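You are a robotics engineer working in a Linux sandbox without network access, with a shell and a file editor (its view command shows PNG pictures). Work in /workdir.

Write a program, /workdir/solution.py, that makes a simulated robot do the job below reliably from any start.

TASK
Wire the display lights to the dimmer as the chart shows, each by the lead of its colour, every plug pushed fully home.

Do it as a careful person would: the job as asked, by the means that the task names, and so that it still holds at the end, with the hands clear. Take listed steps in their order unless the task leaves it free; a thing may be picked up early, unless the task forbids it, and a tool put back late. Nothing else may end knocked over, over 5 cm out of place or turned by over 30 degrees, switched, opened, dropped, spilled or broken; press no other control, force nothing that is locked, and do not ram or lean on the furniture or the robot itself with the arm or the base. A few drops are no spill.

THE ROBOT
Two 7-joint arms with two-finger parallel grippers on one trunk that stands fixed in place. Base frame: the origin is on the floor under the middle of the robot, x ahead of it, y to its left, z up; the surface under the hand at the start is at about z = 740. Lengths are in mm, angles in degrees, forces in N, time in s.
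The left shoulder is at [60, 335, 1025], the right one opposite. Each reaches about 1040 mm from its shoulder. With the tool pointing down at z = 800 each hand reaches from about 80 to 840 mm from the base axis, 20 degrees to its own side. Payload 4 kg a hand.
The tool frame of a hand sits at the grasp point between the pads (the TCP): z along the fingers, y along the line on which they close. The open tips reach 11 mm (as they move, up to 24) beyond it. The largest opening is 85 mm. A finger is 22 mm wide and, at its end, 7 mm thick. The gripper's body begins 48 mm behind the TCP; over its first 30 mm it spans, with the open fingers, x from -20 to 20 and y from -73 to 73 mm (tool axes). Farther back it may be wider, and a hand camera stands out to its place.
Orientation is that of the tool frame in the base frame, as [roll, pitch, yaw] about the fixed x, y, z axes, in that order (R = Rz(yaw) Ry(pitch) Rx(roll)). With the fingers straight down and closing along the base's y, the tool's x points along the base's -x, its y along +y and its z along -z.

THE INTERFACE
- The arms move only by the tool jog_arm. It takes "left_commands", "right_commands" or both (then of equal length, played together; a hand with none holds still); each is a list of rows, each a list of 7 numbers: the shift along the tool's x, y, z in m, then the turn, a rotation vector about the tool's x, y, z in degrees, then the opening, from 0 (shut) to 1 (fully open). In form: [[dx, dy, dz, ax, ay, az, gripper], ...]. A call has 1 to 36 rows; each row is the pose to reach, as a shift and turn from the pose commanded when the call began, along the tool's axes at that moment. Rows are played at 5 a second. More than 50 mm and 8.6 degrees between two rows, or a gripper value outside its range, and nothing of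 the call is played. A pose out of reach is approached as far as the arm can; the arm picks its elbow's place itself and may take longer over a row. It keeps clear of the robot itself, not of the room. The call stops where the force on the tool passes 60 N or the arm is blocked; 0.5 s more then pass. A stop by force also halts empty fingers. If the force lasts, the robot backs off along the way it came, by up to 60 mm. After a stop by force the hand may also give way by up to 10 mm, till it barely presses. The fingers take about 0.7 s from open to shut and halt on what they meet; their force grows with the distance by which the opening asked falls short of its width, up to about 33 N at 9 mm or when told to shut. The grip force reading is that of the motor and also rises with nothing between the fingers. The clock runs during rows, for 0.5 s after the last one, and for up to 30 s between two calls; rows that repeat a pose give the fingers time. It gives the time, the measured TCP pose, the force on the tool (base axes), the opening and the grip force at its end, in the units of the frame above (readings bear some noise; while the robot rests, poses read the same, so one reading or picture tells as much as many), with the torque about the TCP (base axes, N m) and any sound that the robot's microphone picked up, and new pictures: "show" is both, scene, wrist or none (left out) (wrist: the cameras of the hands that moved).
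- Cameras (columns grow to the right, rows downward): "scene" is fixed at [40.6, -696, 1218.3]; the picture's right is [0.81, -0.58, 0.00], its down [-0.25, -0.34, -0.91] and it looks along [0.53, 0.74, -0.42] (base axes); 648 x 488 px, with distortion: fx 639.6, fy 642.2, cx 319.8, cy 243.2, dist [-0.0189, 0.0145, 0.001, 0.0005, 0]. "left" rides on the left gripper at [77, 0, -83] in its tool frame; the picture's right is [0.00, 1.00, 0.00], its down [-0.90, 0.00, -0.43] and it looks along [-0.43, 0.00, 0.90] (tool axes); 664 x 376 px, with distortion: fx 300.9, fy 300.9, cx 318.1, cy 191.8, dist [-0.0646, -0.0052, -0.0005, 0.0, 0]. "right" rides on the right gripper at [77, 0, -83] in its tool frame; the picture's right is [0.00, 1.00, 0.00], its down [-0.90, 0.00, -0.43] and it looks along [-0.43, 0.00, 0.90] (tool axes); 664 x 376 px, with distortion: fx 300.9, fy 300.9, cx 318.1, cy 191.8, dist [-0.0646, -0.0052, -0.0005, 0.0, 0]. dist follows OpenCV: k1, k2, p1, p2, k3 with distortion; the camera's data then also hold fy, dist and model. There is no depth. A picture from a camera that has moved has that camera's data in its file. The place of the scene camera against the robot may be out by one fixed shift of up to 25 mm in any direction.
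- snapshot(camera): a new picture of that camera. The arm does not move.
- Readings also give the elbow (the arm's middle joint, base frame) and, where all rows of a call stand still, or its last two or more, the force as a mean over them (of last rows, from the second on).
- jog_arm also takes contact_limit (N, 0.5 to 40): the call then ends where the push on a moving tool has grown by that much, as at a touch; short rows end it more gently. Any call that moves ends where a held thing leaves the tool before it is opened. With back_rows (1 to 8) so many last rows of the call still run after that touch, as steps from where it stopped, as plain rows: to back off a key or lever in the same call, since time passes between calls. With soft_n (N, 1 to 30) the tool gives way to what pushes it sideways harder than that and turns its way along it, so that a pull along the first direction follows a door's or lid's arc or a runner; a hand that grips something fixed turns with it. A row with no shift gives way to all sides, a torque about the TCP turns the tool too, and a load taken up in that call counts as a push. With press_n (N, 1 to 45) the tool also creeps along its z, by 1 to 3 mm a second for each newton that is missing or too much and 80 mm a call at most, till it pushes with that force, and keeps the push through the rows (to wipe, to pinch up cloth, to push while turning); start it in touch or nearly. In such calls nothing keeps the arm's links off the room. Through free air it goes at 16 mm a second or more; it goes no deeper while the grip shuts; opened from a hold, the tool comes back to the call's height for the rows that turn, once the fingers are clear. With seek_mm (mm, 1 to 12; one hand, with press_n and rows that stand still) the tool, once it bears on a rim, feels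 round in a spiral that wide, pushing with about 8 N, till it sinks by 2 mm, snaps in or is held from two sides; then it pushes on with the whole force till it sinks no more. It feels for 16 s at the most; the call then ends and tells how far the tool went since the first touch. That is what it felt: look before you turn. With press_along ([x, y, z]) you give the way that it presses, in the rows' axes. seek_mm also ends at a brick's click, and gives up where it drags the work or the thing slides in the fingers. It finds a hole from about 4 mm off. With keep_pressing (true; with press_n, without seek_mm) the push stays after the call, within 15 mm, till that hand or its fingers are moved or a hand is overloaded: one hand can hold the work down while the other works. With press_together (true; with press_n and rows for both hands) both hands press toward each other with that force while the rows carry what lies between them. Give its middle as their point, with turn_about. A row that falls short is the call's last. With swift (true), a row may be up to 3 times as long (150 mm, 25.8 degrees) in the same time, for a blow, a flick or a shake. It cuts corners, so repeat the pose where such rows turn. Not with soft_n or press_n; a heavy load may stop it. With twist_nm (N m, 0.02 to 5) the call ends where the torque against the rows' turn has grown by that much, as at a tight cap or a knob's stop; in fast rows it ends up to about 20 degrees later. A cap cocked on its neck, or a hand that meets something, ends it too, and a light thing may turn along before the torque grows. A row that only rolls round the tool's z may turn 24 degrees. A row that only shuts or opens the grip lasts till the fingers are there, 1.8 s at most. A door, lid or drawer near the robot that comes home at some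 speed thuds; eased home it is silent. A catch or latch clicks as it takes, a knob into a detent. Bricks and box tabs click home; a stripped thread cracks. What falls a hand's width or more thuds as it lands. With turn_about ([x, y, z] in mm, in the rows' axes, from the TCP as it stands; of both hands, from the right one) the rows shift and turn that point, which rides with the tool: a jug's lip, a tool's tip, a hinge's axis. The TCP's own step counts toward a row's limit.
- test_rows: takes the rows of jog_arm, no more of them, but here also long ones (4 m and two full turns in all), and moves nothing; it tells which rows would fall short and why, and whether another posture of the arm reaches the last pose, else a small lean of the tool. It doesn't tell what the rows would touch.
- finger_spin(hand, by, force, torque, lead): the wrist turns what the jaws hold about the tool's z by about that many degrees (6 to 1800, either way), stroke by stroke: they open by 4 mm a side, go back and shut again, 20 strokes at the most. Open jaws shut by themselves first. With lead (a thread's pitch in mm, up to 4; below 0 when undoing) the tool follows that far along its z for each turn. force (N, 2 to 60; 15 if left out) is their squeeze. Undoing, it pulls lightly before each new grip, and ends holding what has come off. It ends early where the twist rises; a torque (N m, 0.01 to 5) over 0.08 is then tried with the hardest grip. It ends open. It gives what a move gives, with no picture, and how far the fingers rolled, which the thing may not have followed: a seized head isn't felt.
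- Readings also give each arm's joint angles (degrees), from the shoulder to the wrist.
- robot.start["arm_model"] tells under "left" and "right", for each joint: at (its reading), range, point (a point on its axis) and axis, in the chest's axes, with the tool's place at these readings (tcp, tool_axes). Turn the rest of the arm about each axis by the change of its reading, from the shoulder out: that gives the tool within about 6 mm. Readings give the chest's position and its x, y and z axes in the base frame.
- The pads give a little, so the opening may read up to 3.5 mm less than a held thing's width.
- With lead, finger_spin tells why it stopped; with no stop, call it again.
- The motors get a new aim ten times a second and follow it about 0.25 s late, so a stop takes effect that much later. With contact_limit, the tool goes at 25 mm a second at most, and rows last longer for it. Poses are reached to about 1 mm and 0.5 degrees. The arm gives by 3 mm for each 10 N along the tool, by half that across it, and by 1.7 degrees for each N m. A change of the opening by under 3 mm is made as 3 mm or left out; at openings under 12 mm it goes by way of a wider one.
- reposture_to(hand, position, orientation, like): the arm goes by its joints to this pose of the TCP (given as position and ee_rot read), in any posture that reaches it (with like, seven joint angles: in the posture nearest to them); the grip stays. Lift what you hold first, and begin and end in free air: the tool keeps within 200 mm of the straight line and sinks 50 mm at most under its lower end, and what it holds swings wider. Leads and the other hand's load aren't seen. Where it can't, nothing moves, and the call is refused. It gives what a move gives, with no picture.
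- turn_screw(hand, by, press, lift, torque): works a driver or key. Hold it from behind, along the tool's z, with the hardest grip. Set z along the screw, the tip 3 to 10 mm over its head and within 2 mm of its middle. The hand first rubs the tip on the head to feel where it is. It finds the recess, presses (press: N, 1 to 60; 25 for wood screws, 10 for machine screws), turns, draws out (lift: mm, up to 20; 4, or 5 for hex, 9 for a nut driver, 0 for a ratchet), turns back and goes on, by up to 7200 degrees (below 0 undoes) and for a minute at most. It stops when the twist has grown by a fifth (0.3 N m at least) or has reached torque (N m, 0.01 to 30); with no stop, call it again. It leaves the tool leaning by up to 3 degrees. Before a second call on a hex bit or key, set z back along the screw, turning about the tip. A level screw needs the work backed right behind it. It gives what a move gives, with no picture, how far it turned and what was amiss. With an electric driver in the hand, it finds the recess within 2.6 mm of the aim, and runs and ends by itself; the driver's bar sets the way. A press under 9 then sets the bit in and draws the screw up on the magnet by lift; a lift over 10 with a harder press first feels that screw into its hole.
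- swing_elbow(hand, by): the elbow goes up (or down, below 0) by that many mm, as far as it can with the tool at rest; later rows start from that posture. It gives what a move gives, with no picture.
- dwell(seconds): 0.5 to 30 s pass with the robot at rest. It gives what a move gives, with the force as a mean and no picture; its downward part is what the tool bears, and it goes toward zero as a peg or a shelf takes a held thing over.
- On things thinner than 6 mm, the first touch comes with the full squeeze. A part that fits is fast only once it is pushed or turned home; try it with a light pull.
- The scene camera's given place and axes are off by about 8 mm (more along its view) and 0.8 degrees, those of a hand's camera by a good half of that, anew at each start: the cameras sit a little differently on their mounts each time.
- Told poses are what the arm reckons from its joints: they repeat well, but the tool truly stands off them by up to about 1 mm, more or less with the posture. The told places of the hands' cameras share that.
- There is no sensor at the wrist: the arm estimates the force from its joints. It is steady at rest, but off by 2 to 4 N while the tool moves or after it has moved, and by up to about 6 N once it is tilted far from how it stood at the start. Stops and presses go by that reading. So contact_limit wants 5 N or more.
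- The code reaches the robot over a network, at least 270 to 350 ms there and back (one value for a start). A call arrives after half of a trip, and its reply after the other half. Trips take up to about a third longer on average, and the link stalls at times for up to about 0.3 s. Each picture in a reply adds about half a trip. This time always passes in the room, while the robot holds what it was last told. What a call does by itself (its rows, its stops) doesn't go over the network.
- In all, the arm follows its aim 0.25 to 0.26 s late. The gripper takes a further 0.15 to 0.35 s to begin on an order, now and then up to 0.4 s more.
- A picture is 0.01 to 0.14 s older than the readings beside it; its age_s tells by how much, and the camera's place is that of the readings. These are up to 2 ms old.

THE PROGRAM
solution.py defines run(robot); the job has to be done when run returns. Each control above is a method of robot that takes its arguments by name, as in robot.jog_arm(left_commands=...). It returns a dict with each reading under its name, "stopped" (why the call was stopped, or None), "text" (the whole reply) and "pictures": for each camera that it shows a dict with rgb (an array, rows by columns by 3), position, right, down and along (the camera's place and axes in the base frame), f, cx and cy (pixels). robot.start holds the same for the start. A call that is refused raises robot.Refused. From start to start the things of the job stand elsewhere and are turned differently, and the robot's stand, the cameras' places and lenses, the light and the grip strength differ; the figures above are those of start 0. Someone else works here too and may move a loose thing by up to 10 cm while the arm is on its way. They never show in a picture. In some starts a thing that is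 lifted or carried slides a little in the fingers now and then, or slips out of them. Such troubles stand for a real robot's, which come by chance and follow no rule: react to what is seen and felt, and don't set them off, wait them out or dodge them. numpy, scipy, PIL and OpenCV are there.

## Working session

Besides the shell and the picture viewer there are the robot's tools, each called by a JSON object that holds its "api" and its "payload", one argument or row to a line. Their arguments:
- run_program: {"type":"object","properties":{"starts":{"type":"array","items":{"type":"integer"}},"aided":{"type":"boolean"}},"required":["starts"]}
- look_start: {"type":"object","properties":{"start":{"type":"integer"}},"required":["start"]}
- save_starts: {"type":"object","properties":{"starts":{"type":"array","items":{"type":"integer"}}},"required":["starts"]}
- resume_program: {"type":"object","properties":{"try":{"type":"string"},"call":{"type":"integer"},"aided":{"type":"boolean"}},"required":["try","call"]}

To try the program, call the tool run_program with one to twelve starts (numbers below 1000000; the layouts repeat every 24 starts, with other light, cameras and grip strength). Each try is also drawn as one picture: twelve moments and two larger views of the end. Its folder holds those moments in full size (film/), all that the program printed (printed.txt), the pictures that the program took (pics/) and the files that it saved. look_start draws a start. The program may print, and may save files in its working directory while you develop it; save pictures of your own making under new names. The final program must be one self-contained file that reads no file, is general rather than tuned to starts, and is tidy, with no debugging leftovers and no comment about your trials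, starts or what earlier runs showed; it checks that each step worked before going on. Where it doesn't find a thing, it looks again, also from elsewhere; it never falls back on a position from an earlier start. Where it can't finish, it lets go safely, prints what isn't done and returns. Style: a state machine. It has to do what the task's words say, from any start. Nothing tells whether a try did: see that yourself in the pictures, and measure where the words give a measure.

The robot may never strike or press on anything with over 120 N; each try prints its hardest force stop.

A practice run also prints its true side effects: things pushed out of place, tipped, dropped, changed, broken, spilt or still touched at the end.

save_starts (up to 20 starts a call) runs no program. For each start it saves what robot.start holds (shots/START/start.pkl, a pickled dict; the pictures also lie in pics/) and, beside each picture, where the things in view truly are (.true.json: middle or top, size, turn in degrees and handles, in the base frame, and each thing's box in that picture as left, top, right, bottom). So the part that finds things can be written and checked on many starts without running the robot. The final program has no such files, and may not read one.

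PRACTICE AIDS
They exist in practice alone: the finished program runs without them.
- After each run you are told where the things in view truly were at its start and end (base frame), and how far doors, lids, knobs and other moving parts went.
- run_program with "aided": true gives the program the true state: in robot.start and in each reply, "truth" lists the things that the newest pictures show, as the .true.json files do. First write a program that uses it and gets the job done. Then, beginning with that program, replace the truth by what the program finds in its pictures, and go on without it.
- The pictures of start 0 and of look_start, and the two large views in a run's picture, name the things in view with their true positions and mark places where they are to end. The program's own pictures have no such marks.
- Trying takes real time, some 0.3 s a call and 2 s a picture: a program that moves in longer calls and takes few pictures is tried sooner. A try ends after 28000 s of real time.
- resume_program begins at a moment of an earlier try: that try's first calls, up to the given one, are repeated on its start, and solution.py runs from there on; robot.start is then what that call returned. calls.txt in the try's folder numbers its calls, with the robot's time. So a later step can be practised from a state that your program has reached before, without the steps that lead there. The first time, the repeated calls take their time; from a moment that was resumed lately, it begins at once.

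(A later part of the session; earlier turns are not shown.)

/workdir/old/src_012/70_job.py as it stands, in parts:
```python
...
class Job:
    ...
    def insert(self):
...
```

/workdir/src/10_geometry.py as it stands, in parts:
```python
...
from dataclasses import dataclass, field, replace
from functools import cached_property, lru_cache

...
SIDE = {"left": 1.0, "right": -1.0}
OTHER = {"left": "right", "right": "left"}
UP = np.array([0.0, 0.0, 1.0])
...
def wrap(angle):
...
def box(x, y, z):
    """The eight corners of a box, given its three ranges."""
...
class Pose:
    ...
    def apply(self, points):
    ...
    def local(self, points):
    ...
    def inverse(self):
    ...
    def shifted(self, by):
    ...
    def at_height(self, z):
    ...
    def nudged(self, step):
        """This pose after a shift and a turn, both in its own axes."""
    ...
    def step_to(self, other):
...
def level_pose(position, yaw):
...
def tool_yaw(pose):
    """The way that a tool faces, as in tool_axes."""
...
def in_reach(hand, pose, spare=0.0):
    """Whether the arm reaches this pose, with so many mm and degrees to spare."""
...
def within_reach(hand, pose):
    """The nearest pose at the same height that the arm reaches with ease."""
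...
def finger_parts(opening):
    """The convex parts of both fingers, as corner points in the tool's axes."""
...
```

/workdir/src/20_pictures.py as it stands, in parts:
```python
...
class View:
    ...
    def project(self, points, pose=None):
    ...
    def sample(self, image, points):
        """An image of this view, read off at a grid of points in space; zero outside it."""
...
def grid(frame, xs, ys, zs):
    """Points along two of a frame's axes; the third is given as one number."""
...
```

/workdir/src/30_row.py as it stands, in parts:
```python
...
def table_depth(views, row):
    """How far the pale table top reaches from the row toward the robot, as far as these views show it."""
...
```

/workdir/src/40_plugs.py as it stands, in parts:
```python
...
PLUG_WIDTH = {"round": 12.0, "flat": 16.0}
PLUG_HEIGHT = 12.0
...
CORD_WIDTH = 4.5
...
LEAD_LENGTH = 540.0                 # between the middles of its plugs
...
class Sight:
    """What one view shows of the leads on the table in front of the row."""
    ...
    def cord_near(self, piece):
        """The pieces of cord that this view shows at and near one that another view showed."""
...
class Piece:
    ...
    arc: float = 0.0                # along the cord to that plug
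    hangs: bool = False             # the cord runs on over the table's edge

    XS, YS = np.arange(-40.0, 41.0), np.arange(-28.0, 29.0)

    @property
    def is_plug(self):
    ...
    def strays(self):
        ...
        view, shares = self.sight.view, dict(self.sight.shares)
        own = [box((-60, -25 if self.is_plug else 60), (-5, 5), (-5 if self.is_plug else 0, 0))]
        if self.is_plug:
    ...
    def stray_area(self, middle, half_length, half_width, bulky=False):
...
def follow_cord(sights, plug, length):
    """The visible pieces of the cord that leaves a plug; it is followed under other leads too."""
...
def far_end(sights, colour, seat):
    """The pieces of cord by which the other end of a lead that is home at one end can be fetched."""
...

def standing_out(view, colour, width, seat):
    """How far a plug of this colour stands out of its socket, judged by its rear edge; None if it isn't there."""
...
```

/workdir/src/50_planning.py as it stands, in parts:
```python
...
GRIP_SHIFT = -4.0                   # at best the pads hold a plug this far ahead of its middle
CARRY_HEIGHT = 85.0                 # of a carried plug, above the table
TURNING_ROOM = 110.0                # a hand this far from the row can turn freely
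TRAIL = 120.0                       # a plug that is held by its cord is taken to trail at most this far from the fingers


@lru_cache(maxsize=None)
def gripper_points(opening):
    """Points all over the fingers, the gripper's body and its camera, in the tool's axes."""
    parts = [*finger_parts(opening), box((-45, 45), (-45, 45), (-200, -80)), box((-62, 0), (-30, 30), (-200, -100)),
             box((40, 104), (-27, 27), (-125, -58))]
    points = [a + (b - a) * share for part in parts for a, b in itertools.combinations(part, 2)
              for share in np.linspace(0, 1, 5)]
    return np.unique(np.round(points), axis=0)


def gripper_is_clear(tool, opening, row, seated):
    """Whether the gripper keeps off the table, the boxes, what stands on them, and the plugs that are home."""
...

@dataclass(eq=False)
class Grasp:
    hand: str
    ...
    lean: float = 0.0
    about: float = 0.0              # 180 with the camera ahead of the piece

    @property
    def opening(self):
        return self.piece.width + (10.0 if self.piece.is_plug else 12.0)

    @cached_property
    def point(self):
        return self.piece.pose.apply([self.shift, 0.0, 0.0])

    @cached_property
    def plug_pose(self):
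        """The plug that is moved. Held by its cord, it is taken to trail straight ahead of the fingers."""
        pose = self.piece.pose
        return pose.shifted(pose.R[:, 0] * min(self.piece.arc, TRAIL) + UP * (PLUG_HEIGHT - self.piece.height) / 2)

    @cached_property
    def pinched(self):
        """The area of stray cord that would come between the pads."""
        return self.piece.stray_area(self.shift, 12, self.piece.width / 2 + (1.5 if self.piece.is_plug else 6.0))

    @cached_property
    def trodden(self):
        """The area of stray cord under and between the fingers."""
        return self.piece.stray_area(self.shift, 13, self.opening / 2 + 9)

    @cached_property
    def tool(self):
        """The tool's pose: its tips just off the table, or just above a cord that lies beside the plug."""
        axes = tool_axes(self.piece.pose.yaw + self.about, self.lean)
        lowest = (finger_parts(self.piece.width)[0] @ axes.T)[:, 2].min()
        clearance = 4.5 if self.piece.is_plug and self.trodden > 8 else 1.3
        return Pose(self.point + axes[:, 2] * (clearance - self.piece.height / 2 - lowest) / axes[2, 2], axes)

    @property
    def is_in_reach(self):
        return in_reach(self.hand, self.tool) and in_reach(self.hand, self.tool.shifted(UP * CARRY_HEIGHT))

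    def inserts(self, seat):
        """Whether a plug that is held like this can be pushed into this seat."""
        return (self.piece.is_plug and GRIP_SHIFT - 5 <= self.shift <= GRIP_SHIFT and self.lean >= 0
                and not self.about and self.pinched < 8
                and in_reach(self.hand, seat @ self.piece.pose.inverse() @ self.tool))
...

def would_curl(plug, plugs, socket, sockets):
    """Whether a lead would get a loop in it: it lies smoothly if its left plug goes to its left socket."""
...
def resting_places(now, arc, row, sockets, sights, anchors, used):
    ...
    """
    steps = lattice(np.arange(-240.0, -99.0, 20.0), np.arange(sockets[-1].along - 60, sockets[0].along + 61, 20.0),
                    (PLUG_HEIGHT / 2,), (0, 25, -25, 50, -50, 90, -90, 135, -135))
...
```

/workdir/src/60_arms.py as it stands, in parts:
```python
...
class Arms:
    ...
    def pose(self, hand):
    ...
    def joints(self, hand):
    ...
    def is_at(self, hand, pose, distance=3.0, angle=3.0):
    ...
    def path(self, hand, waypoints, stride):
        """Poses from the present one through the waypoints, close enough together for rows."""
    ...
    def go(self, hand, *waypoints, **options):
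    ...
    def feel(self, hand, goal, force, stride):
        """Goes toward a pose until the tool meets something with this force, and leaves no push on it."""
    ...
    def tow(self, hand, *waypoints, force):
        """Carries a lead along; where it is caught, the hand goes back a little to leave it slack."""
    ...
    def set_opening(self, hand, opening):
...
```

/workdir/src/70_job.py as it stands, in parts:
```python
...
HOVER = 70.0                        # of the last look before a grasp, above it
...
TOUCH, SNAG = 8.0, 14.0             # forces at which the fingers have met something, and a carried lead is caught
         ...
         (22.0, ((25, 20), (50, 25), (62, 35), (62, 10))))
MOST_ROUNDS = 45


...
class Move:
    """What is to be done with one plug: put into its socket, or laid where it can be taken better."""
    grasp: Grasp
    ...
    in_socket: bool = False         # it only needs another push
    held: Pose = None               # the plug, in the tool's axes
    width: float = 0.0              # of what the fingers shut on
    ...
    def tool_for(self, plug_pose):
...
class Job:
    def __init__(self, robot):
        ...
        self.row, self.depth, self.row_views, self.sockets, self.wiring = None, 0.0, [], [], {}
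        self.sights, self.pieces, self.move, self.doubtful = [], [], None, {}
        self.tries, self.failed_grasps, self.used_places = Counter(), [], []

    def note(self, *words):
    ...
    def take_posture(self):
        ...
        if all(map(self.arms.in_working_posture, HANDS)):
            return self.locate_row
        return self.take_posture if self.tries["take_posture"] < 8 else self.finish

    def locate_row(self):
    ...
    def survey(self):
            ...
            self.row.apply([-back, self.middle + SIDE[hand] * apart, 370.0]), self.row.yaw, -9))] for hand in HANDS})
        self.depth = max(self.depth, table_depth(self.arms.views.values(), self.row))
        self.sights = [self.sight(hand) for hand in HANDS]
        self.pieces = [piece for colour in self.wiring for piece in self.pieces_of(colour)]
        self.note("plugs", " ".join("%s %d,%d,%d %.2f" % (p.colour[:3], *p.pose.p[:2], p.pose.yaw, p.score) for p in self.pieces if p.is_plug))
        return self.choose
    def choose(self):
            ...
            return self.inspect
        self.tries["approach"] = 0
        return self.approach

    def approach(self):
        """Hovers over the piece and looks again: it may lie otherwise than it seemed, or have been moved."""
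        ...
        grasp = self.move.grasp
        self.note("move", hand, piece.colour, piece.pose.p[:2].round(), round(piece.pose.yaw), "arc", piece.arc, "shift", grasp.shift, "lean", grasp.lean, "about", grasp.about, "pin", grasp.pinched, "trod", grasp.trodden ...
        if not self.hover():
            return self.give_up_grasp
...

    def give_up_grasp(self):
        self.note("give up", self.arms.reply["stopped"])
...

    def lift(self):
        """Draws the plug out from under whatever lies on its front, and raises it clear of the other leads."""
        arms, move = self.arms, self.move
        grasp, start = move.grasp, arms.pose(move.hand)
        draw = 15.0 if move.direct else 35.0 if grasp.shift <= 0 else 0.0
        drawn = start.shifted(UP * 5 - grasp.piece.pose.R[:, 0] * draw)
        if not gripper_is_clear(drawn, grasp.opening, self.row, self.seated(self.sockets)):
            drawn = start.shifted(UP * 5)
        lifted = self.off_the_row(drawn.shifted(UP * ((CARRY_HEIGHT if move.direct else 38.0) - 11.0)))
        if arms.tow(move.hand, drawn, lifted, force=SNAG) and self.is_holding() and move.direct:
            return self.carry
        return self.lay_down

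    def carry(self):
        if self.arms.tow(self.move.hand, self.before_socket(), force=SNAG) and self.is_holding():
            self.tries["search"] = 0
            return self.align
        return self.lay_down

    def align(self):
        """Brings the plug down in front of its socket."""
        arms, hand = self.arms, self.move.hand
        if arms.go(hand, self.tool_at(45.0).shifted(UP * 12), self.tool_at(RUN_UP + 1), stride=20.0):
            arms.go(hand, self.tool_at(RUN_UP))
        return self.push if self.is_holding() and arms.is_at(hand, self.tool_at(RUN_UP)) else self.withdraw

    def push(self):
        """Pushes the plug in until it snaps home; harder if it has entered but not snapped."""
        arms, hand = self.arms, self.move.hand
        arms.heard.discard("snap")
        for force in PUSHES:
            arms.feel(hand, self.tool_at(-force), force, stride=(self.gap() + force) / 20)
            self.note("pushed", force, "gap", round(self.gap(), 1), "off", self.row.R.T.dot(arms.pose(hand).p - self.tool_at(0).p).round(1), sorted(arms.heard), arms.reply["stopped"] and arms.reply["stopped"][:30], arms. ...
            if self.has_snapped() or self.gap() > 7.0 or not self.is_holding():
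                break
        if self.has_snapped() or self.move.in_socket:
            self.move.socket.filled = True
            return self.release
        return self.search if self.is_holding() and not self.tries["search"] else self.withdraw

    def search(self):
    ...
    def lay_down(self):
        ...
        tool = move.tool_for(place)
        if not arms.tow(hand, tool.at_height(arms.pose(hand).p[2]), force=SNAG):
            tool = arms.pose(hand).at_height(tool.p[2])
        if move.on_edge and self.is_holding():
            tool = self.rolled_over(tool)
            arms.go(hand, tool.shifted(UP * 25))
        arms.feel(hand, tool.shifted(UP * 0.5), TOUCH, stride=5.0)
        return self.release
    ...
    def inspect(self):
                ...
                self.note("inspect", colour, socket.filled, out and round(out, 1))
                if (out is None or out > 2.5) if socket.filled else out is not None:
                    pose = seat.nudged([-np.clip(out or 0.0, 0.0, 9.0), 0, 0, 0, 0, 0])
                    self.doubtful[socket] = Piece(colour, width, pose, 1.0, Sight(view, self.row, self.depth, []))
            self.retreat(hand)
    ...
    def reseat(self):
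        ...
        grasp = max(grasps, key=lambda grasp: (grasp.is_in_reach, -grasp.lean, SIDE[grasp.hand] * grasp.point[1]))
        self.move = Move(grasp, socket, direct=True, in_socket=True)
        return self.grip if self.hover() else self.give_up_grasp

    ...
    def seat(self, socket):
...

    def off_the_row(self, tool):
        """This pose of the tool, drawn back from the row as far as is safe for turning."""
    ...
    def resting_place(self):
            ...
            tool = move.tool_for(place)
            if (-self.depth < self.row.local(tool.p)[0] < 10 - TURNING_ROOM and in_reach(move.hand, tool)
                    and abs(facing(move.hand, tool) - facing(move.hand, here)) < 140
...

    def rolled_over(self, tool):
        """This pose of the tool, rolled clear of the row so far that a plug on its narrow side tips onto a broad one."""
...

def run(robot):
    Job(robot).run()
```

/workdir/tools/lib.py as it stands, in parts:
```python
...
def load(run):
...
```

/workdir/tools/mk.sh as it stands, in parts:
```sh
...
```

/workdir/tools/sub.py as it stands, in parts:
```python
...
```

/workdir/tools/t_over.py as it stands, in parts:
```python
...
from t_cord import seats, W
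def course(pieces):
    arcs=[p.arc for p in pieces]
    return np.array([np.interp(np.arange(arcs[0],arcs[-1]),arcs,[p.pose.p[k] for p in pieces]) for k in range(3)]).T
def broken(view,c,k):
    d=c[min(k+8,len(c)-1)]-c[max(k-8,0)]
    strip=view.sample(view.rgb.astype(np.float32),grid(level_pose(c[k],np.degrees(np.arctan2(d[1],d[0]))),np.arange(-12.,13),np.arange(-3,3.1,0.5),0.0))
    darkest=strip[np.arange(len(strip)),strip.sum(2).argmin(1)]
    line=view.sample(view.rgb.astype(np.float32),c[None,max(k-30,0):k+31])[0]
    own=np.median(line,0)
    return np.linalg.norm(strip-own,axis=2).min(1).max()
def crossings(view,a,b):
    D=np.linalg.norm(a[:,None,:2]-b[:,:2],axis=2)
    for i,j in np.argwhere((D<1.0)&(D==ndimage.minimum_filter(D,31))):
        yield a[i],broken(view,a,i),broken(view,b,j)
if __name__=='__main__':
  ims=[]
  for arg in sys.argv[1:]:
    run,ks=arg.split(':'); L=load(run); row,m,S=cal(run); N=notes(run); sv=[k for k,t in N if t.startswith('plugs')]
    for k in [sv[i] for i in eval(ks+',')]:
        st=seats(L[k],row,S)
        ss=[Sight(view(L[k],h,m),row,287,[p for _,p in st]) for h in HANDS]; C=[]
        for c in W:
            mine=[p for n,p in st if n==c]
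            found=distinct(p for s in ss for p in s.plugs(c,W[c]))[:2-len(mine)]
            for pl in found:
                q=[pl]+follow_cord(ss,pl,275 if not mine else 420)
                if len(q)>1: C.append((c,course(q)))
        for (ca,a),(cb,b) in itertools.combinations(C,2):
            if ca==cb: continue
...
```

View /workdir/view/a.png

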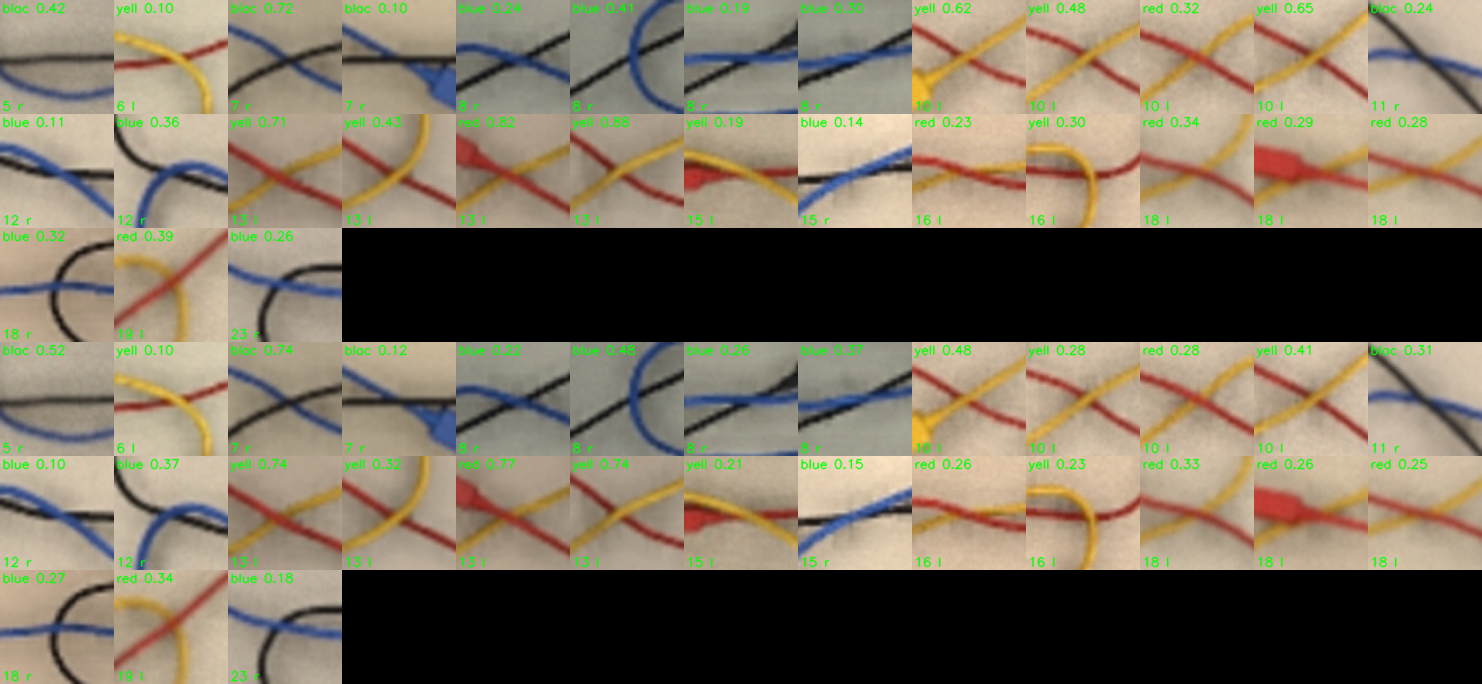

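```bash
cd /workdir && python - <<'EOF'
exec(open('tools/sub.py').read())
P='src/40_plugs.py'
sub(P,'''    hangs: bool = False             # the cord runs on over the table's edge

    XS, YS = np.arange(-40.0, 41.0), np.arange(-28.0, 29.0)
''','''    hangs: bool = False             # the cord runs on over the table's edge
    on_edge: bool = False           # a flat plug that stands on its narrow side

    XS, YS = np.arange(-60.0, 61.0), np.arange(-28.0, 29.0)
''')
sub(P,'''own = [box((-60, -25 if self.is_plug else 60), (-5, 5)''','''own = [box((-70, -25 if self.is_plug else 70), (-5, 5)''')
sub(P,'''def standing_out(''','''def course(pieces):
    """Points a millimetre apart along these pieces of one lead."""
    arcs = [piece.arc for piece in pieces]
    return np.transpose([np.interp(np.arange(arcs[0], arcs[-1] + 1), arcs, coordinates)
                         for coordinates in np.transpose([piece.pose.p for piece in pieces])])


def breach(view, line, k):
    """How much the colour of a cord is broken near one point of its course."""
    way = line[min(k + 8, len(line) - 1)] - line[max(k - 8, 0)]
    frame = level_pose(line[k], np.degrees(np.arctan2(way[1], way[0])))
    strip = view.sample(view.balanced, grid(frame, np.arange(-12.0, 13.0), np.arange(-3.0, 3.1, 0.5), 0.0))
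    usual = np.median(view.sample(view.balanced, line[None, max(k - 30, 0):k + 31])[0], 0)
    return np.linalg.norm(strip - usual, axis=2).min(1).max()


def underpasses(sights, strands):
    """For each colour, at how many crossings its strands lie under one of another colour."""
    counts = Counter()
    for (colour, line), (other, across) in itertools.combinations([(each[0].colour, course(each)) for each in strands], 2):
        apart = np.linalg.norm(line[:, None, :2] - across[:, :2], axis=2)
        for i, j in np.argwhere((apart < 1.0) & (apart == ndimage.minimum_filter(apart, 31)) & (colour != other)):
            view = min((sight.view for sight in sights), key=lambda view: np.linalg.norm(view.pose.p - line[i]))
            counts[colour if breach(view, line, i) > breach(view, across, j) else other] += 1
    return counts


def standing_out(''')

P='src/50_planning.py'
sub(P,'''TRAIL = 120.0                       # a plug that is held by its cord is taken to trail at most this far from the fingers
''','''TRAIL = 120.0                       # a plug that is held by its cord is taken to trail at most this far from the fingers
GIVING, TAKING = (16.0, -15.0), (-8.0, 15.0)        # shift and lean of the two hands in a hand-over
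COMB_END = 22.0                     # a stroke along a plug ends this far past its middle


class Purpose(Enum):
    """What a hand goes down to a lead for."""
    INSERT = auto()                 # to take a plug to its socket
    HAND_OVER = auto()              # to pass a flat plug that stands on edge to the other hand, which takes it flat
    COMB = auto()                   # to push another cord off a plug
    LAY = auto()                    # to lay a plug where it can be taken better
    PRESS = auto()                  # to push a plug that is in its socket once more
''')
sub(P,'''    about: float = 0.0              # 180 with the camera ahead of the piece

    @property
    def opening(self):
        return self.piece.width + (10.0 if self.piece.is_plug else 12.0)
''','''    about: float = 0.0              # 180 with the camera ahead of the piece
    stroke: float = 0.0             # the fingers stay open and go this far along the piece

    @property
    def opening(self):
        return self.piece.width + (14.0 if self.stroke else 10.0 if self.piece.is_plug else 12.0)
''')
sub(P,'''        clearance = 4.5 if self.piece.is_plug and self.trodden > 8 else 1.3
''','''        clearance = 4.5 if self.piece.is_plug and self.trodden > 8 else 1.3
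''')
a=open(P).read(); i=a.index('    @property\n    def is_in_reach'); j=a.index('def would_curl')
a=a[:i]+'''    @property
    def ends(self):
        """The tool's poses at both ends of its stroke."""
        return self.tool, self.tool.shifted(self.piece.pose.R[:, 0] * self.stroke)

    @property
    def held(self):
        return self.tool.inverse() @ self.plug_pose

    @property
    def taker(self):
        """The grasp with which the other hand would take over the plug."""
        return Grasp(OTHER[self.hand], replace(self.piece, on_edge=False), *TAKING)

    @property
    def is_in_reach(self):
        return all(in_reach(self.hand, tool) for tool in (*self.ends, self.tool.shifted(UP * CARRY_HEIGHT)))

    def reaches(self, seat):
        return in_reach(self.hand, seat @ self.held.inverse())

    def purpose(self, seat):
        """What this grasp is good for, with a plug that has to go to this seat."""
        if self.stroke:
            return Purpose.COMB
        if self.piece.is_plug and not self.about and self.pinched < 8:
            if self.piece.on_edge:
                if (self.shift, self.lean) == GIVING and self.taker.reaches(seat):
                    return Purpose.HAND_OVER
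            elif GRIP_SHIFT - 5 <= self.shift <= GRIP_SHIFT and self.lean >= 0 and self.reaches(seat):
                return Purpose.INSERT
        return Purpose.LAY

    @property
    def awkwardness(self):
        if self.stroke:
            hold = abs(self.stroke) / 200 + 0.25 * (self.stroke < 0) + self.trodden / 40
        else:
            hold = abs(self.shift - self.piece.best_shift) / 25 if self.piece.is_plug else 0.5 + self.piece.arc / 70
        bulk = self.piece.stray_area(self.shift + self.stroke / 2, 11 + abs(self.stroke) / 2, self.opening / 2 + 7, bulky=True)
        blocked = self.trodden > 125 or bulk > 10
        return (hold + abs(self.lean) / 30 + self.about / 300 + self.pinched / 8 + self.trodden / 100 + 4.0 * blocked
                + 4.0 * max(0.8 - self.piece.score, 0.0) + 0.4 * self.piece.hangs * (SIDE[self.hand] * self.point[1] < 0))

    def likeness(self, other):
        """How much this grasp should be shunned because the other one has led to nothing."""
        if other.piece.colour != self.piece.colour or bool(other.stroke) != bool(self.stroke):
            return 0.0
        if self.stroke:
            return 0.5 + 0.5 * (other.stroke * self.stroke > 0) * (np.linalg.norm(other.piece.pose.p - self.piece.pose.p) < 30)
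        distance = np.linalg.norm(other.point - self.point)
        return (distance < 26) * (0.8 + 1.0 * (distance < 8) + 0.6 * (other.hand == self.hand and other.about == self.about))


def grasps_of(piece):
    """All the ways of taking a piece, or of combing a plug that is covered, that are worth a thought."""
    ways = [(0.0, lean, 0.0) for lean in (0.0, 15.0, -15.0)]
    if piece.is_plug:
        shifts = (GRIP_SHIFT, GRIP_SHIFT - 5, 4.0, 10.0, GIVING[0], -14.0, -18.0)
        ways = [(shift, lean, 0.0) for shift in shifts for lean in (0.0, 10.0, 20.0, GIVING[1])]
        if Grasp("left", piece, piece.best_shift).pinched >= 8:
            ways += [(-way * before, lean, way * (before + COMB_END)) for way in (1, -1)
                     for before in (16.0, 23.0, 30.0, 37.0, 44.0) for lean in (0.0, 15.0, -15.0)]
    return [Grasp(hand, piece, shift, lean, about, stroke)
            for hand in HANDS for shift, lean, stroke in ways for about in (0.0, 180.0)]


'''+a[j:]
a=a.replace('self.piece.best_shift','best_shift(self.piece)').replace('piece.best_shift','best_shift(piece)')
a=a.replace('''@dataclass(eq=False)
class Grasp:''','''def best_shift(plug):
    return GIVING[0] if plug.on_edge else GRIP_SHIFT


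@dataclass(eq=False)
class Grasp:''')
a=a.replace('np.arange(-240.0, -99.0, 20.0)','np.arange(-200.0, -99.0, 20.0)')
open(P,'w').write(a)
sub('src/10_geometry.py','from functools','from enum import Enum, auto\nfrom functools')
EOF
python - <<'EOF'
import sys; sys.path.insert(0,'/workdir/tools')
import os; os.chdir('/workdir')
from lib import *
J=[]
for run in sorted(glob.glob('runs/01[356]_*')):
    run=run[5:]; L=load(run); N=notes(run)
    for k,t in N:
        if t.startswith('plugs'):
            for h in HANDS:
                j=np.array(L[k][h+'_joint angles']); J.append(j)
                if not (j[1]>0 and j[2]<30 and j[4]<0 and j[5]<0): print(run,k,h,j)
J=np.array(J); print(len(J)); print(np.percentile(J,[0,3,50,97,100],axis=0))
EOF
```

```text
016_start15 244 right [  51.6   55.8   89.3   65.5  -55.   111.7 -161.8]
016_start15 247 right [  70.5   52.5   97.3   84.4  -50.   107.4 -159.7]
016_start15 267 right [  70.2   53.4   98.2   84.1  -50.5  108.6 -159.1]
016_start15 284 right [  70.2   53.2   98.    84.   -50.3  108.4 -159.6]
016_start15 299 right [  70.1   53.4   98.1   84.   -50.5  108.7 -159.3]
016_start15 314 right [  69.9   53.6   98.3   83.7  -50.8  109.  -159.5]
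016_start15 333 right [  68.5   39.4   76.5   83.8  -36.8   95.3 -173. ]
016_start15 349 left [  63.2   38.5   84.7   91.3  -35.1   94.  -156.7]
016_start15 349 right [  69.1   41.4   79.9   83.6  -39.2   97.3 -170.5]
016_start15 364 left [  63.3   50.    99.6   91.2  -44.3  104.  -145.4]
016_start15 364 right [  68.9   40.2   77.9   84.1  -37.9   95.8 -171.9]
016_start15 367 left [  42.3   49.9   92.4   82.6  -44.2  103.1 -135.6]
016_start15 367 right [  49.5   39.4   71.3   79.9  -34.1   94.7 -160.4]
016_start18 230 left [  28.    55.9   63.4   36.9  -48.3  112.1 -174.2]
016_start18 233 left [  51.    55.1   89.    66.9  -53.7  110.7 -159.7]
016_start18 236 left [  31.9   54.8   79.9   56.   -51.3  110.3 -154.4]
016_start18 239 left [  43.    57.2   85.4   55.2  -57.7  113.3 -164.8]
016_start18 242 left [  30.3   59.9   80.3   37.7  -61.9  116.6 -170.1]
016_start18 245 left [  50.9   54.9   88.2   66.7  -53.4  110.4 -160.1]
016_start18 259 left [  50.9   54.5   87.8   66.9  -52.7  109.8 -160.5]
016_start18 272 left [  50.9   54.5   88.    67.1  -53.1  110.  -160.3]
016_start18 275 left [  32.4   55.4   82.    56.7  -52.7  110.7 -153.3]
016_start18 278 left [  42.4   57.    84.3   54.6  -57.2  113.5 -164.8]
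016_start18 281 left [  29.9   60.1   80.4   37.4  -62.6  117.2 -170.3]
016_start18 298 left [  29.9   58.4   75.5   38.   -57.7  114.9 -171.3]
016_start18 301 left [  50.9   54.3   87.8   67.3  -53.   109.7 -160.2]
016_start18 304 left [  32.1   55.1   81.1   56.7  -52.2  110.4 -153.6]
016_start18 320 left [  32.4   55.1   81.3   56.7  -52.   110.3 -153.7]
016_start18 335 left [  32.1   54.8   80.7   56.4  -51.8  110.4 -153.9]
016_start18 338 left [  43.1   60.7   93.7   55.2  -64.2  117.6 -161.8]
890
[[ -43.2    25.7   -89.7    26.7  -165.3  -111.6  -174.2 ]
 [ -28.7    31.93  -77.93   35.07 -158.63 -109.1  -153.4 ]
 [  -8.9    47.15  -59.3    61.95 -146.9   -96.8   -40.1 ]
 [  30.03   57.6    75.83   87.26  -60.51   95.46  -25.87]
 [  70.5    60.7    99.6    96.9   -34.1   117.6   -16.7 ]]
```

```bash
cd /workdir && python - <<'EOF'
exec(open('tools/sub.py').read())
P='src/70_job.py'
sub(P,'''MOST_ROUNDS = 45
''','''SPAN = 385.0                        # between its plugs, a lead hangs just clear of the table
MOST_ROUNDS = 45
''')
a=open(P).read(); i=a.index('    """What is to be done with one plug'); j=a.index('    held: Pose = None')
a=a[:i]+'''    """What is to be done with one plug, and the socket that it is meant for."""
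    grasp: Grasp
    socket: Socket
    purpose: Purpose
'''+a[j:]
open(P,'w').write(a)
sub(P,'''    @property
    def on_edge(self):
        """Whether a flat plug was taken as it stood on its narrow side."""
        return self.grasp.piece.width > PLUG_HEIGHT and abs(self.width - PLUG_HEIGHT) < 1.3

''','')
sub(P,'''        self.sights, self.pieces, self.move, self.doubtful = [], [], None, {}
        self.tries, self.failed_grasps, self.used_places = Counter(), [], []
''','''        self.sights, self.pieces, self.buried, self.move, self.doubtful = [], [], Counter(), None, {}
        self.tries, self.failed_grasps, self.used_places, self.on_edge = Counter(), [], [], {}
''')
sub(P,'''            return self.locate_row
        return self.take_posture if self.tries["take_posture"] < 8 else self.finish
''','''            return self.survey if self.wiring else self.locate_row
        return self.take_posture if self.tries["take_posture"] < 16 else self.finish
''')
sub(P,'''        self.depth = max(self.depth, table_depth(self.arms.views.values(), self.row))
        self.sights = [self.sight(hand) for hand in HANDS]
        self.pieces = [piece for colour in self.wiring for piece in self.pieces_of(colour)]
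''','''        if not all(map(self.arms.in_working_posture, HANDS)):
            return self.take_posture
        self.depth = max(self.depth, table_depth(self.arms.views.values(), self.row))
        self.find_leads([self.sight(hand) for hand in HANDS])
        self.note("buried", dict(self.buried))
''')
sub(P,'''"direct", self.move.direct, round(self.move.socket.along - self.middle))
        if not self.hover()''','''"for", self.move.purpose.name, round(self.move.socket.along - self.middle))
        if not self.hover()''')
a=open(P).read(); i=a.index('        if piece.is_plug:\n            seen = [plug'); j=a.index('    def give_up_grasp')
a=a[:i]+'''        if piece.is_plug:
            seen = [plug for plug in self.loose_plugs([sight], piece.colour)
                    if np.linalg.norm(plug.pose.p - piece.pose.p) < 30][:1]
            seen += [part for plug in seen for part in follow_cord([sight], plug, 100.0)[::2]]
        else:
            seen = sight.cord_near(piece)
        self.note("seen", len(seen), [(p.pose.p.round(1).tolist(), round(p.pose.yaw, 1), round(p.score, 2)) for p in seen[:1]])
        move = self.best_move(seen, planned=self.move)
        if move is None:
            return self.give_up_grasp
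        self.move = move
        leeway = (24.0 if move.purpose in (Purpose.LAY, Purpose.COMB) else 12.0) * self.tries["approach"] ** 0.5
        if move.hand == hand and arms.is_at(hand, move.grasp.tool.shifted(UP * HOVER), leeway, leeway):
            return self.descend
        return self.approach if self.tries["approach"] < 3 else self.give_up_grasp

    def descend(self):
        """Lowers the fingers to both sides of the piece."""
        arms, move = self.arms, self.move
        hand, grasp, tool = move.hand, move.grasp, move.grasp.tool
        arms.openings[hand] = grasp.opening
        arms.go(hand, tool.shifted(UP * 22))
        arms.feel(hand, tool, TOUCH, stride=4.5)
        self.note("grip", "arc", grasp.piece.arc, "shift", grasp.shift, "lean", grasp.lean, "pin", grasp.pinched, "trod", grasp.trodden, "for", self.move.purpose.name, "short", round(arms.pose(hand).p[2] - tool.p[2], 1))
        if not arms.is_at(hand, tool, 4.5, 4.0):
            return self.give_up_grasp
        return self.comb if move.purpose is Purpose.COMB else self.grip

    def comb(self):
        """Draws the open fingers along a plug, which pushes off a cord that lies across it."""
        arms, hand, grasp = self.arms, self.move.hand, self.move.grasp
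        start, stroke = arms.pose(hand), grasp.piece.pose.R[:, 0] * grasp.stroke
        arms.feel(hand, start.shifted(stroke), TOUCH, stride=5.0)
        eased = start.shifted(0.8 * (arms.pose(hand).p - start.p))
        arms.go(hand, eased, eased.shifted(UP * 35), stride=15.0)
        self.failed_grasps.append(grasp)
        return self.take_anew(replace(grasp, shift=GRIP_SHIFT, stroke=0.0))

    def grip(self):
        """Shuts the fingers, and tells by their width what they hold."""
        arms, move = self.arms, self.move
        hand, grasp, piece = move.hand, move.grasp, move.grasp.piece
        move.held = grasp.tool.at_height(arms.pose(hand).p[2]).inverse() @ grasp.plug_pose
        arms.set_opening(hand, 0.0)
        move.width = arms.width(hand)
        self.note("gripped", move.width)
        if not piece.is_plug:
            return (self.haul if piece.hangs else self.lift) if EMPTY < move.width < 6.0 else self.give_up_grasp
        flat, narrow = (abs(move.width - width) < 1.3 for width in (piece.width, PLUG_HEIGHT))
        if move.purpose is Purpose.PRESS:
            move.socket.filled = move.width > CORD_WIDTH + 3
            return self.push if flat else self.give_up_grasp
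        self.on_edge[piece.colour] = [piece.pose] if narrow and not flat else []
        if (flat or narrow) and piece.on_edge == flat:
            arms.set_opening(hand, grasp.opening)
            arms.go(hand, arms.pose(hand).shifted(UP * 35), stride=15.0)
            return self.take_anew(grasp)
        if not (flat or narrow):
            aslant = piece.width > PLUG_HEIGHT and grasp.pinched < 8 and piece.width < move.width < piece.width + 5.0
            if not aslant:
                return self.give_up_grasp
            move.purpose = Purpose.LAY
        return self.lift

'''+a[j:]
i=a.index('    def lift(self)'); j=a.index('    def align(self)')
a=a[:i]+'''    def lift(self):
        """Draws the plug out from under whatever lies on its front, and raises it clear of the other leads."""
        arms, move = self.arms, self.move
        grasp, start, laying = move.grasp, arms.pose(move.hand), move.purpose is Purpose.LAY
        draw = 0.0 if grasp.shift > 0 else 35.0 if laying else 15.0
        drawn = start.shifted(UP * 5 - grasp.piece.pose.R[:, 0] * draw)
        if not gripper_is_clear(drawn, grasp.opening, self.row, self.seated(self.sockets)):
            drawn = start.shifted(UP * 5)
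        lifted = self.off_the_row(drawn.shifted(UP * ((38.0 if laying else CARRY_HEIGHT) - 11.0)))
        if arms.tow(move.hand, drawn, lifted, force=SNAG) and self.is_holding() and not laying:
            return self.carry if move.purpose is Purpose.INSERT else self.hand_over
        return self.lay_down

    def hand_over(self):
        """The hands meet at a right angle about the plug, so that the second one gets it by its narrow sides."""
        arms, move, taker = self.arms, self.move, self.move.grasp.taker
        meeting = self.row @ level_pose([-140.0, self.row.local(np.zeros(3))[1], 200.0], 0.0)
        given, taken = (meeting.nudged([0, 0, 0, -45.0 * SIDE[hand], 0, 0]) for hand in (move.hand, taker.hand))
        offered = move.tool_for(given.nudged([0, 0, (PLUG_HEIGHT - taker.piece.width) / 2, 0, 0, 0]))
        if not (arms.tow(move.hand, offered, force=SNAG) and self.is_holding() and arms.is_at(move.hand, offered)):
            return self.lay_down
        passed = Move(taker, move.socket, Purpose.INSERT, taker.held, taker.piece.width)
        tool = passed.tool_for(taken)
        arms.openings[taker.hand] = taker.opening
        arms.go(taker.hand, tool.nudged([0, 0, -120, 0, 0, 0]), tool.nudged([0, 0, -30, 0, 0, 0]), look=True)
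        arms.feel(taker.hand, tool, TOUCH, stride=4.5)
        self.note("met", tool.step_to(arms.pose(taker.hand)).round(1), offered.step_to(arms.pose(move.hand)).round(1), arms.reply["stopped"], arms.joints("left"), arms.joints("right"))
        if arms.is_at(taker.hand, tool):
            arms.set_opening(taker.hand, 0.0)
        self.note("taken", arms.width(taker.hand))
        self.move, spare = (passed, move) if abs(arms.width(taker.hand) - passed.width) < 1.3 else (move, passed)
        arms.set_opening(spare.hand, spare.grasp.opening)
        arms.go(spare.hand, arms.pose(spare.hand).nudged([0, 0, -120, 0, 0, 0]), stride=20.0)
        self.park(spare.hand)
        arms.go(self.move.hand, self.move.tool_for(meeting))
        return self.carry if self.move is passed and self.is_holding() else self.lay_down

    def carry(self):
        """Takes the plug to its socket. A lead whose other end is home is raised, so that it sweeps nothing along."""
        hand, way = self.move.hand, [self.before_socket()]
        for anchor in self.seated(self.wiring[self.move.grasp.piece.colour]):
            bend = (anchor.p + self.seat(self.move.socket).p) / 2 - self.row.R[:, 0] * 200.0
            over = self.off_the_row(self.arms.pose(hand)), Pose(bend, way[0].R)
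            way = [self.aloft(hand, pose, anchor) for pose in over] + way
        if self.arms.tow(hand, *way, force=SNAG) and self.is_holding():
            self.tries["search"] = 0
            return self.align
        return self.lay_down

'''+a[j:]
i=a.index('    def rolled_over'); j=a.index('def run(robot)')
a=a[:i].rstrip()+'''

    # ----- finding and choosing -----

    def loose_plugs(self, sights, colour):
        width = PLUG_WIDTH[self.wiring[colour][0].kind]
        return [replace(plug, on_edge=any(np.linalg.norm(plug.pose.p - pose.p) < 25 for pose in self.on_edge.get(colour, [])))
                for plug in distinct(plug for sight in sights for plug in sight.plugs(colour, width))]

    def find_leads(self, sights):
        """Finds the loose plugs, the pieces of cord by which they can be fetched, and which lead lies under which."""
        self.sights, self.pieces, strands = sights, [], []
        for colour, sockets in self.wiring.items():
            home = self.seated(sockets)
            if len(home) < 2:
                own = [[plug, *follow_cord(sights, plug, LEAD_LENGTH - 120.0 if home else LEAD_LENGTH / 2)]
                       for plug in self.loose_plugs(sights, colour)[:2 - len(home)]]
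                self.pieces += [piece for strand in own for piece in strand[:1] + strand[1::2] if piece.arc < 180.0]
                self.pieces += [piece for seat in home for piece in far_end(sights, colour, seat)]
                strands += own
        self.buried = underpasses(sights, strands)

    def best_move(self, pieces, planned=None):
        """The cheapest move with any of these pieces that the gripper has room for."""
        moves = [Move(grasp, socket, grasp.purpose(self.seat(socket)))
                 for piece in pieces for grasp in grasps_of(piece) if grasp.is_in_reach
                 for socket in ([planned.socket] if planned else self.wiring[piece.colour]) if not socket.filled]
        moves.sort(key=lambda move: self.cost(move) + (self.detour(move, planned) if planned else self.delay(move)))
        seated = self.seated(self.sockets)
        return next((move for move in moves
                     if all(gripper_is_clear(tool, move.grasp.opening, self.row, seated) for tool in move.grasp.ends)), None)

    def cost(self, move):
        effort = {Purpose.LAY: 1.5, Purpose.COMB: 0.4}.get(move.purpose, 0.5 * min(self.tries[move.hand, move.socket], 2))
        return effort + move.grasp.awkwardness + sum(map(move.grasp.likeness, self.failed_grasps))

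    def detour(self, move, planned):
        """The cost of changing a plan when the hand is already over the piece; it grows with each look."""
        swing = abs(wrap(tool_yaw(move.grasp.tool) - tool_yaw(planned.grasp.tool)))
        change = 0.5 * (move.hand != planned.hand) + 0.5 * (swing > 90)
        return change * self.tries["approach"] ** 2 + np.linalg.norm(move.grasp.point - planned.grasp.point) / 120

    def delay(self, move):
        """The order of work. All leads go to the dimmer first, so that none can be dragged off the table.

        Then leads that lie on top go before those under them, and plugs near the row before those farther off.
        """
        piece, sockets = move.grasp.piece, self.wiring[move.grasp.piece.colour]
        plugs = [other for other in self.pieces if other.is_plug and other.colour == piece.colour]
        distance = max((-self.row.local(plug.pose.p)[0] for plug in ([piece] if piece.is_plug else plugs)), default=200.0)
        buried = 1.5 * min(self.buried[piece.colour], 1) + 0.5 * min(self.buried[piece.colour], 3)
        begun = self.move is not None and self.move.socket is move.socket
        curls = piece.is_plug and len(plugs) == 2 and would_curl(piece, plugs, move.socket, sockets)
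        return ((7.0 + buried if move.socket is sockets[1] else 0.4 * buried) + distance / 100 - 1.0 * begun
                + 1.0 * curls - 16.0 * (piece.hangs and not plugs))


'''+a[j:]
open(P,'w').write(a)
sub(P,'''        if self.has_snapped() or self.move.in_socket:''','''        if self.has_snapped() or self.move.purpose is Purpose.PRESS:''')
sub(P,'''        if move.on_edge and self.is_holding():
            tool = self.rolled_over(tool)
            arms.go(hand, tool.shifted(UP * 25))
''','')
sub(P,'''        if not arms.tow(hand, tool.at_height(arms.pose(hand).p[2]), force=SNAG):
            tool = arms.pose(hand).at_height(tool.p[2])
''','''        self.on_edge[move.grasp.piece.colour] = [place] if move.grasp.piece.on_edge else []
        if not arms.tow(hand, tool.at_height(min(arms.pose(hand).p[2], tool.p[2] + CARRY_HEIGHT)), force=SNAG):
            tool = arms.pose(hand).at_height(tool.p[2])
''')
sub(P,'''                if (out is None or out > 2.5) if socket.filled else out is not None:
                    pose = seat.nudged([-np.clip(out or 0.0, 0.0, 9.0), 0, 0, 0, 0, 0])
''','''                if (out is None or out > (2.5 if self.tries[socket] else 0.0)) if socket.filled else out is not None:
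                    pose = seat.nudged([-np.clip(out or 0.0, 0.0, 9.0), 0, 0, 0, 0, 0])
''')
sub(P,'''        self.move = Move(grasp, socket, direct=True, in_socket=True)
        return self.grip if self.hover() else self.give_up_grasp''','''        self.move = Move(grasp, socket, Purpose.PRESS)
        return self.descend if self.hover() else self.give_up_grasp''')
sub(P,'''    def off_the_row(self, tool):''','''    def take_anew(self, grasp):
        """The state that looks again at a plug over which the hand still stands."""
        self.move, self.tries["approach"] = replace(self.move, grasp=grasp), 0
        self.tries["anew"] += 1
        return self.approach if self.tries["anew"] < 4 else self.give_up_grasp

    def aloft(self, hand, tool, anchor):
        """This pose of the tool, raised until the lead that it holds hangs between it and the lead's other plug."""
        rise = np.sqrt(max(SPAN ** 2 - np.sum((tool.p - anchor.p)[:2] ** 2), CARRY_HEIGHT ** 2))
        return within_reach(hand, tool.at_height(anchor.p[2] + rise))

    def off_the_row(self, tool):''')
sub(P,'''        self.tries["approach"] = 0
        return self.approach

    def approach''','''        self.tries["approach"] = self.tries["anew"] = 0
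        return self.approach

    def approach''')
sub(P,'''            if (-self.depth < self.row.local(tool.p)[0] < 10 - TURNING_ROOM''','''            if (70.0 - self.depth < self.row.local(tool.p)[0] < 10 - TURNING_ROOM''')
EOF
grep -n "direct\|in_socket\|on_edge" src/70_job.py | cut -c1-150; tools/mk.sh && echo ok
```

```text
40:        self.tries, self.failed_grasps, self.used_places, self.on_edge = Counter(), [], [], {}
192:        self.on_edge[piece.colour] = [piece.pose] if narrow and not flat else []
193:        if (flat or narrow) and piece.on_edge == flat:
326:        self.on_edge[move.grasp.piece.colour] = [place] if move.grasp.piece.on_edge else []
505:        return [replace(plug, on_edge=any(np.linalg.norm(plug.pose.p - pose.p) < 25 for pose in self.on_edge.get(colour, [])))
ok
```

```bash
cd /workdir && python - <<'EOF'
exec(open('tools/sub.py').read())
sub('src/70_job.py','(2.5 if self.tries[socket] else 0.0)','(0.0 if self.tries[socket] < 2 else 2.5)')
EOF
cat > tools/t_plan.py <<'EOF'
# plans on logged surveys and walks the states with a stub robot: t_plan.py RUN:idx,idx (survey numbers)
from lib import *
from t_cord import seats, draw, COL
import time
C=['blue','black','red','blue','yellow','black','red','yellow']
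class Refused(Exception): pass
class Stub:
    Refused=Refused
    def __init__(s,r): s.start=dict(r); s.r=dict(r); s.r['pictures']={}; s.rows=0; s.grip=12
    def jog_arm(s,**kw):
        for h in HANDS:
            rows=kw.get(h+'_commands')
            if rows:
                s.rows+=len(rows); q=rows[-1]; p=toolpose(s.r,h).nudged(np.r_[np.array(q[:3])*1000,q[3:6]])
                s.r[h+'_position']=p.p.tolist(); s.r[h+'_ee_rot']=Rotation.from_matrix(p.R).as_euler('xyz',degrees=True).tolist(); s.r[h+'_gripper_width']=max(q[6]*85,s.grip)
        s.r['stopped']=None; s.r['heard']='snap'; return dict(s.r)
def job(run,k):
    L=load(run); row,m,S=cal(run)
    j=Job(Stub(L[k])); j.row=row; j.sockets=S; j.arms.mounts.update(m)
    j.wiring={c:tuple(sorted([s for s,cc in zip(S,C) if cc==c],key=lambda s:abs(s.along-j.middle))) for c in set(C)}
    st=seats(L[k],row,S)
    for s in S: s.filled=any(np.linalg.norm(p.p-j.seat(s).p)<3 for _,p in st)
    j.depth=287; j.find_leads([Sight(view(L[k],h,m),row,j.depth,j.seated(S)) for h in HANDS]); return j
if __name__=='__main__':
  ims=[]
  for arg in sys.argv[1:]:
    run,ks=arg.split(':'); sv=[k for k,t in notes(run) if t.startswith('plugs')]
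    for k in [sv[i] for i in eval(ks+',')]:
        t=time.time(); j=job(run,k); t1=time.time()
        mv=j.best_move(j.pieces); g=mv.grasp; t2=time.time()
        j.move=mv; j.arms.robot.grip=g.piece.width; j.hover(); st=j.descend; seq=[]
        while st.__name__ not in('survey','approach','inspect'): seq.append(st.__name__); st=st()
        print(run,k,'%.1f %.1f'%(t1-t,t2-t1),dict(j.buried),g.hand,g.piece.colour,g.piece.pose.p[:2].round(),round(g.piece.pose.yaw),'arc',g.piece.arc,'sh',g.shift,g.stroke,'lean',g.lean,g.about,'pin',g.pinched,g.trodden,mv.purpose.name,round(mv.socket.along-j.middle),'cost %.2f'%j.cost(mv),seq[1:4])
        v=g.piece.sight.view; im=bgr(v)
        for tool,col in zip(g.ends[::-1],((255,255,255),(0,255,0))):
          for part in finger_parts(g.opening)[::4]:
            q=v.project(tool.apply(part[1::2])); cv2.polylines(im,[cv2.convexHull(np.round(q).astype(np.int32))],True,col,1)
        ims.append(im[:300,80:580])
  cv2.imwrite('view/a.png',tile(ims,3))
EOF
python tools/t_plan.py 016_start15:0,2,4,6 016_start18:0,2,4,6 016_start19:0,3,5,7 016_start23:0,2,3
```

```text
016_start15 21 1.0 0.4 {'black': 1, 'red': 1} right blue [462.  75.] 112 arc 0.0 sh -4.0 0.0 lean 0.0 0.0 pin 0 0 INSERT 20 cost 0.00 ['grip', 'lift', 'carry']
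016_start15 47 0.8 0.3 {'blue': 1, 'black': 1} left yellow [504.   8.] -74 arc 0.0 sh -4.0 0.0 lean 0.0 0.0 pin 0 40 INSERT -20 cost 0.40 ['grip', 'lift', 'carry']
016_start15 69 0.7 0.2 {'blue': 1, 'black': 1} left yellow [503.   7.] -83 arc 0.0 sh -4.0 0.0 lean 0.0 0.0 pin 0 48 INSERT -20 cost 0.48 ['grip', 'lift', 'carry']
016_start15 97 0.7 0.3 {'blue': 2, 'black': 2} left yellow [513. -15.] -83 arc 0.0 sh -4.0 0.0 lean 0.0 0.0 pin 0 111 INSERT -20 cost 1.11 ['grip', 'lift', 'carry']
016_start18 21 0.9 0.4 {'black': 1, 'yellow': 3} right black [626. -58.] 97 arc 0.0 sh -4.0 0.0 lean 0.0 0.0 pin 0 0 INSERT -60 cost 0.00 ['grip', 'lift', 'carry']
016_start18 47 0.7 0.3 {'yellow': 3} right blue [ 670. -165.] 61 arc 0.0 sh -4.0 0.0 lean 20.0 0.0 pin 0 0 INSERT 20 cost 0.67 ['grip', 'lift', 'carry']
016_start18 73 0.8 0.3 {'yellow': 1} left red [546.  80.] -109 arc 0.0 sh -4.0 0.0 lean 0.0 0.0 pin 0 0 INSERT 60 cost 0.00 ['grip', 'lift', 'carry']
016_start18 99 0.7 0.2 {} left yellow [553.   6.] -62 arc 0.0 sh 4.0 0.0 lean 0.0 0.0 pin 0 54 LAY -320 cost 4.76 ['grip', 'lift', 'lay_down']
016_start19 21 0.9 0.3 {'yellow': 1} left red [495. 110.] -73 arc 0.0 sh -4.0 0.0 lean 0.0 0.0 pin 0 21 INSERT 60 cost 0.21 ['grip', 'lift', 'carry']
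016_start19 60 0.7 0.3 {} right black [ 505. -230.] 59 arc 0.0 sh -4.0 0.0 lean 0.0 0.0 pin 0 0 INSERT -60 cost 0.00 ['grip', 'lift', 'carry']
016_start19 91 0.7 0.2 {} left blue [ 572. -148.] 100 arc 0.0 sh 4.0 0.0 lean 0.0 0.0 pin 6 111 LAY 20 cost 6.65 ['grip', 'lift', 'lay_down']
016_start19 120 0.7 0.2 {} right blue [ 574. -144.] 119 arc 0.0 sh -9.0 0.0 lean 0.0 0.0 pin 0 36 INSERT 20 cost 0.56 ['grip', 'lift', 'carry']
016_start23 21 0.9 0.4 {'black': 1} left yellow [594.  92.] -111 arc 0.0 sh -4.0 0.0 lean 0.0 0.0 pin 0 0 INSERT -20 cost 0.00 ['grip', 'lift', 'carry']
016_start23 47 0.7 0.3 {} left blue [604. -71.] 78 arc 0.0 sh -4.0 0.0 lean 0.0 0.0 pin 0 0 INSERT 20 cost 0.00 ['grip', 'lift', 'carry']
016_start23 60 0.8 0.3 {} left yellow [591.  95.] -113 arc 0.0 sh -4.0 0.0 lean 0.0 0.0 pin 0 0 INSERT -20 cost 0.00 ['grip', 'lift', 'carry']
```

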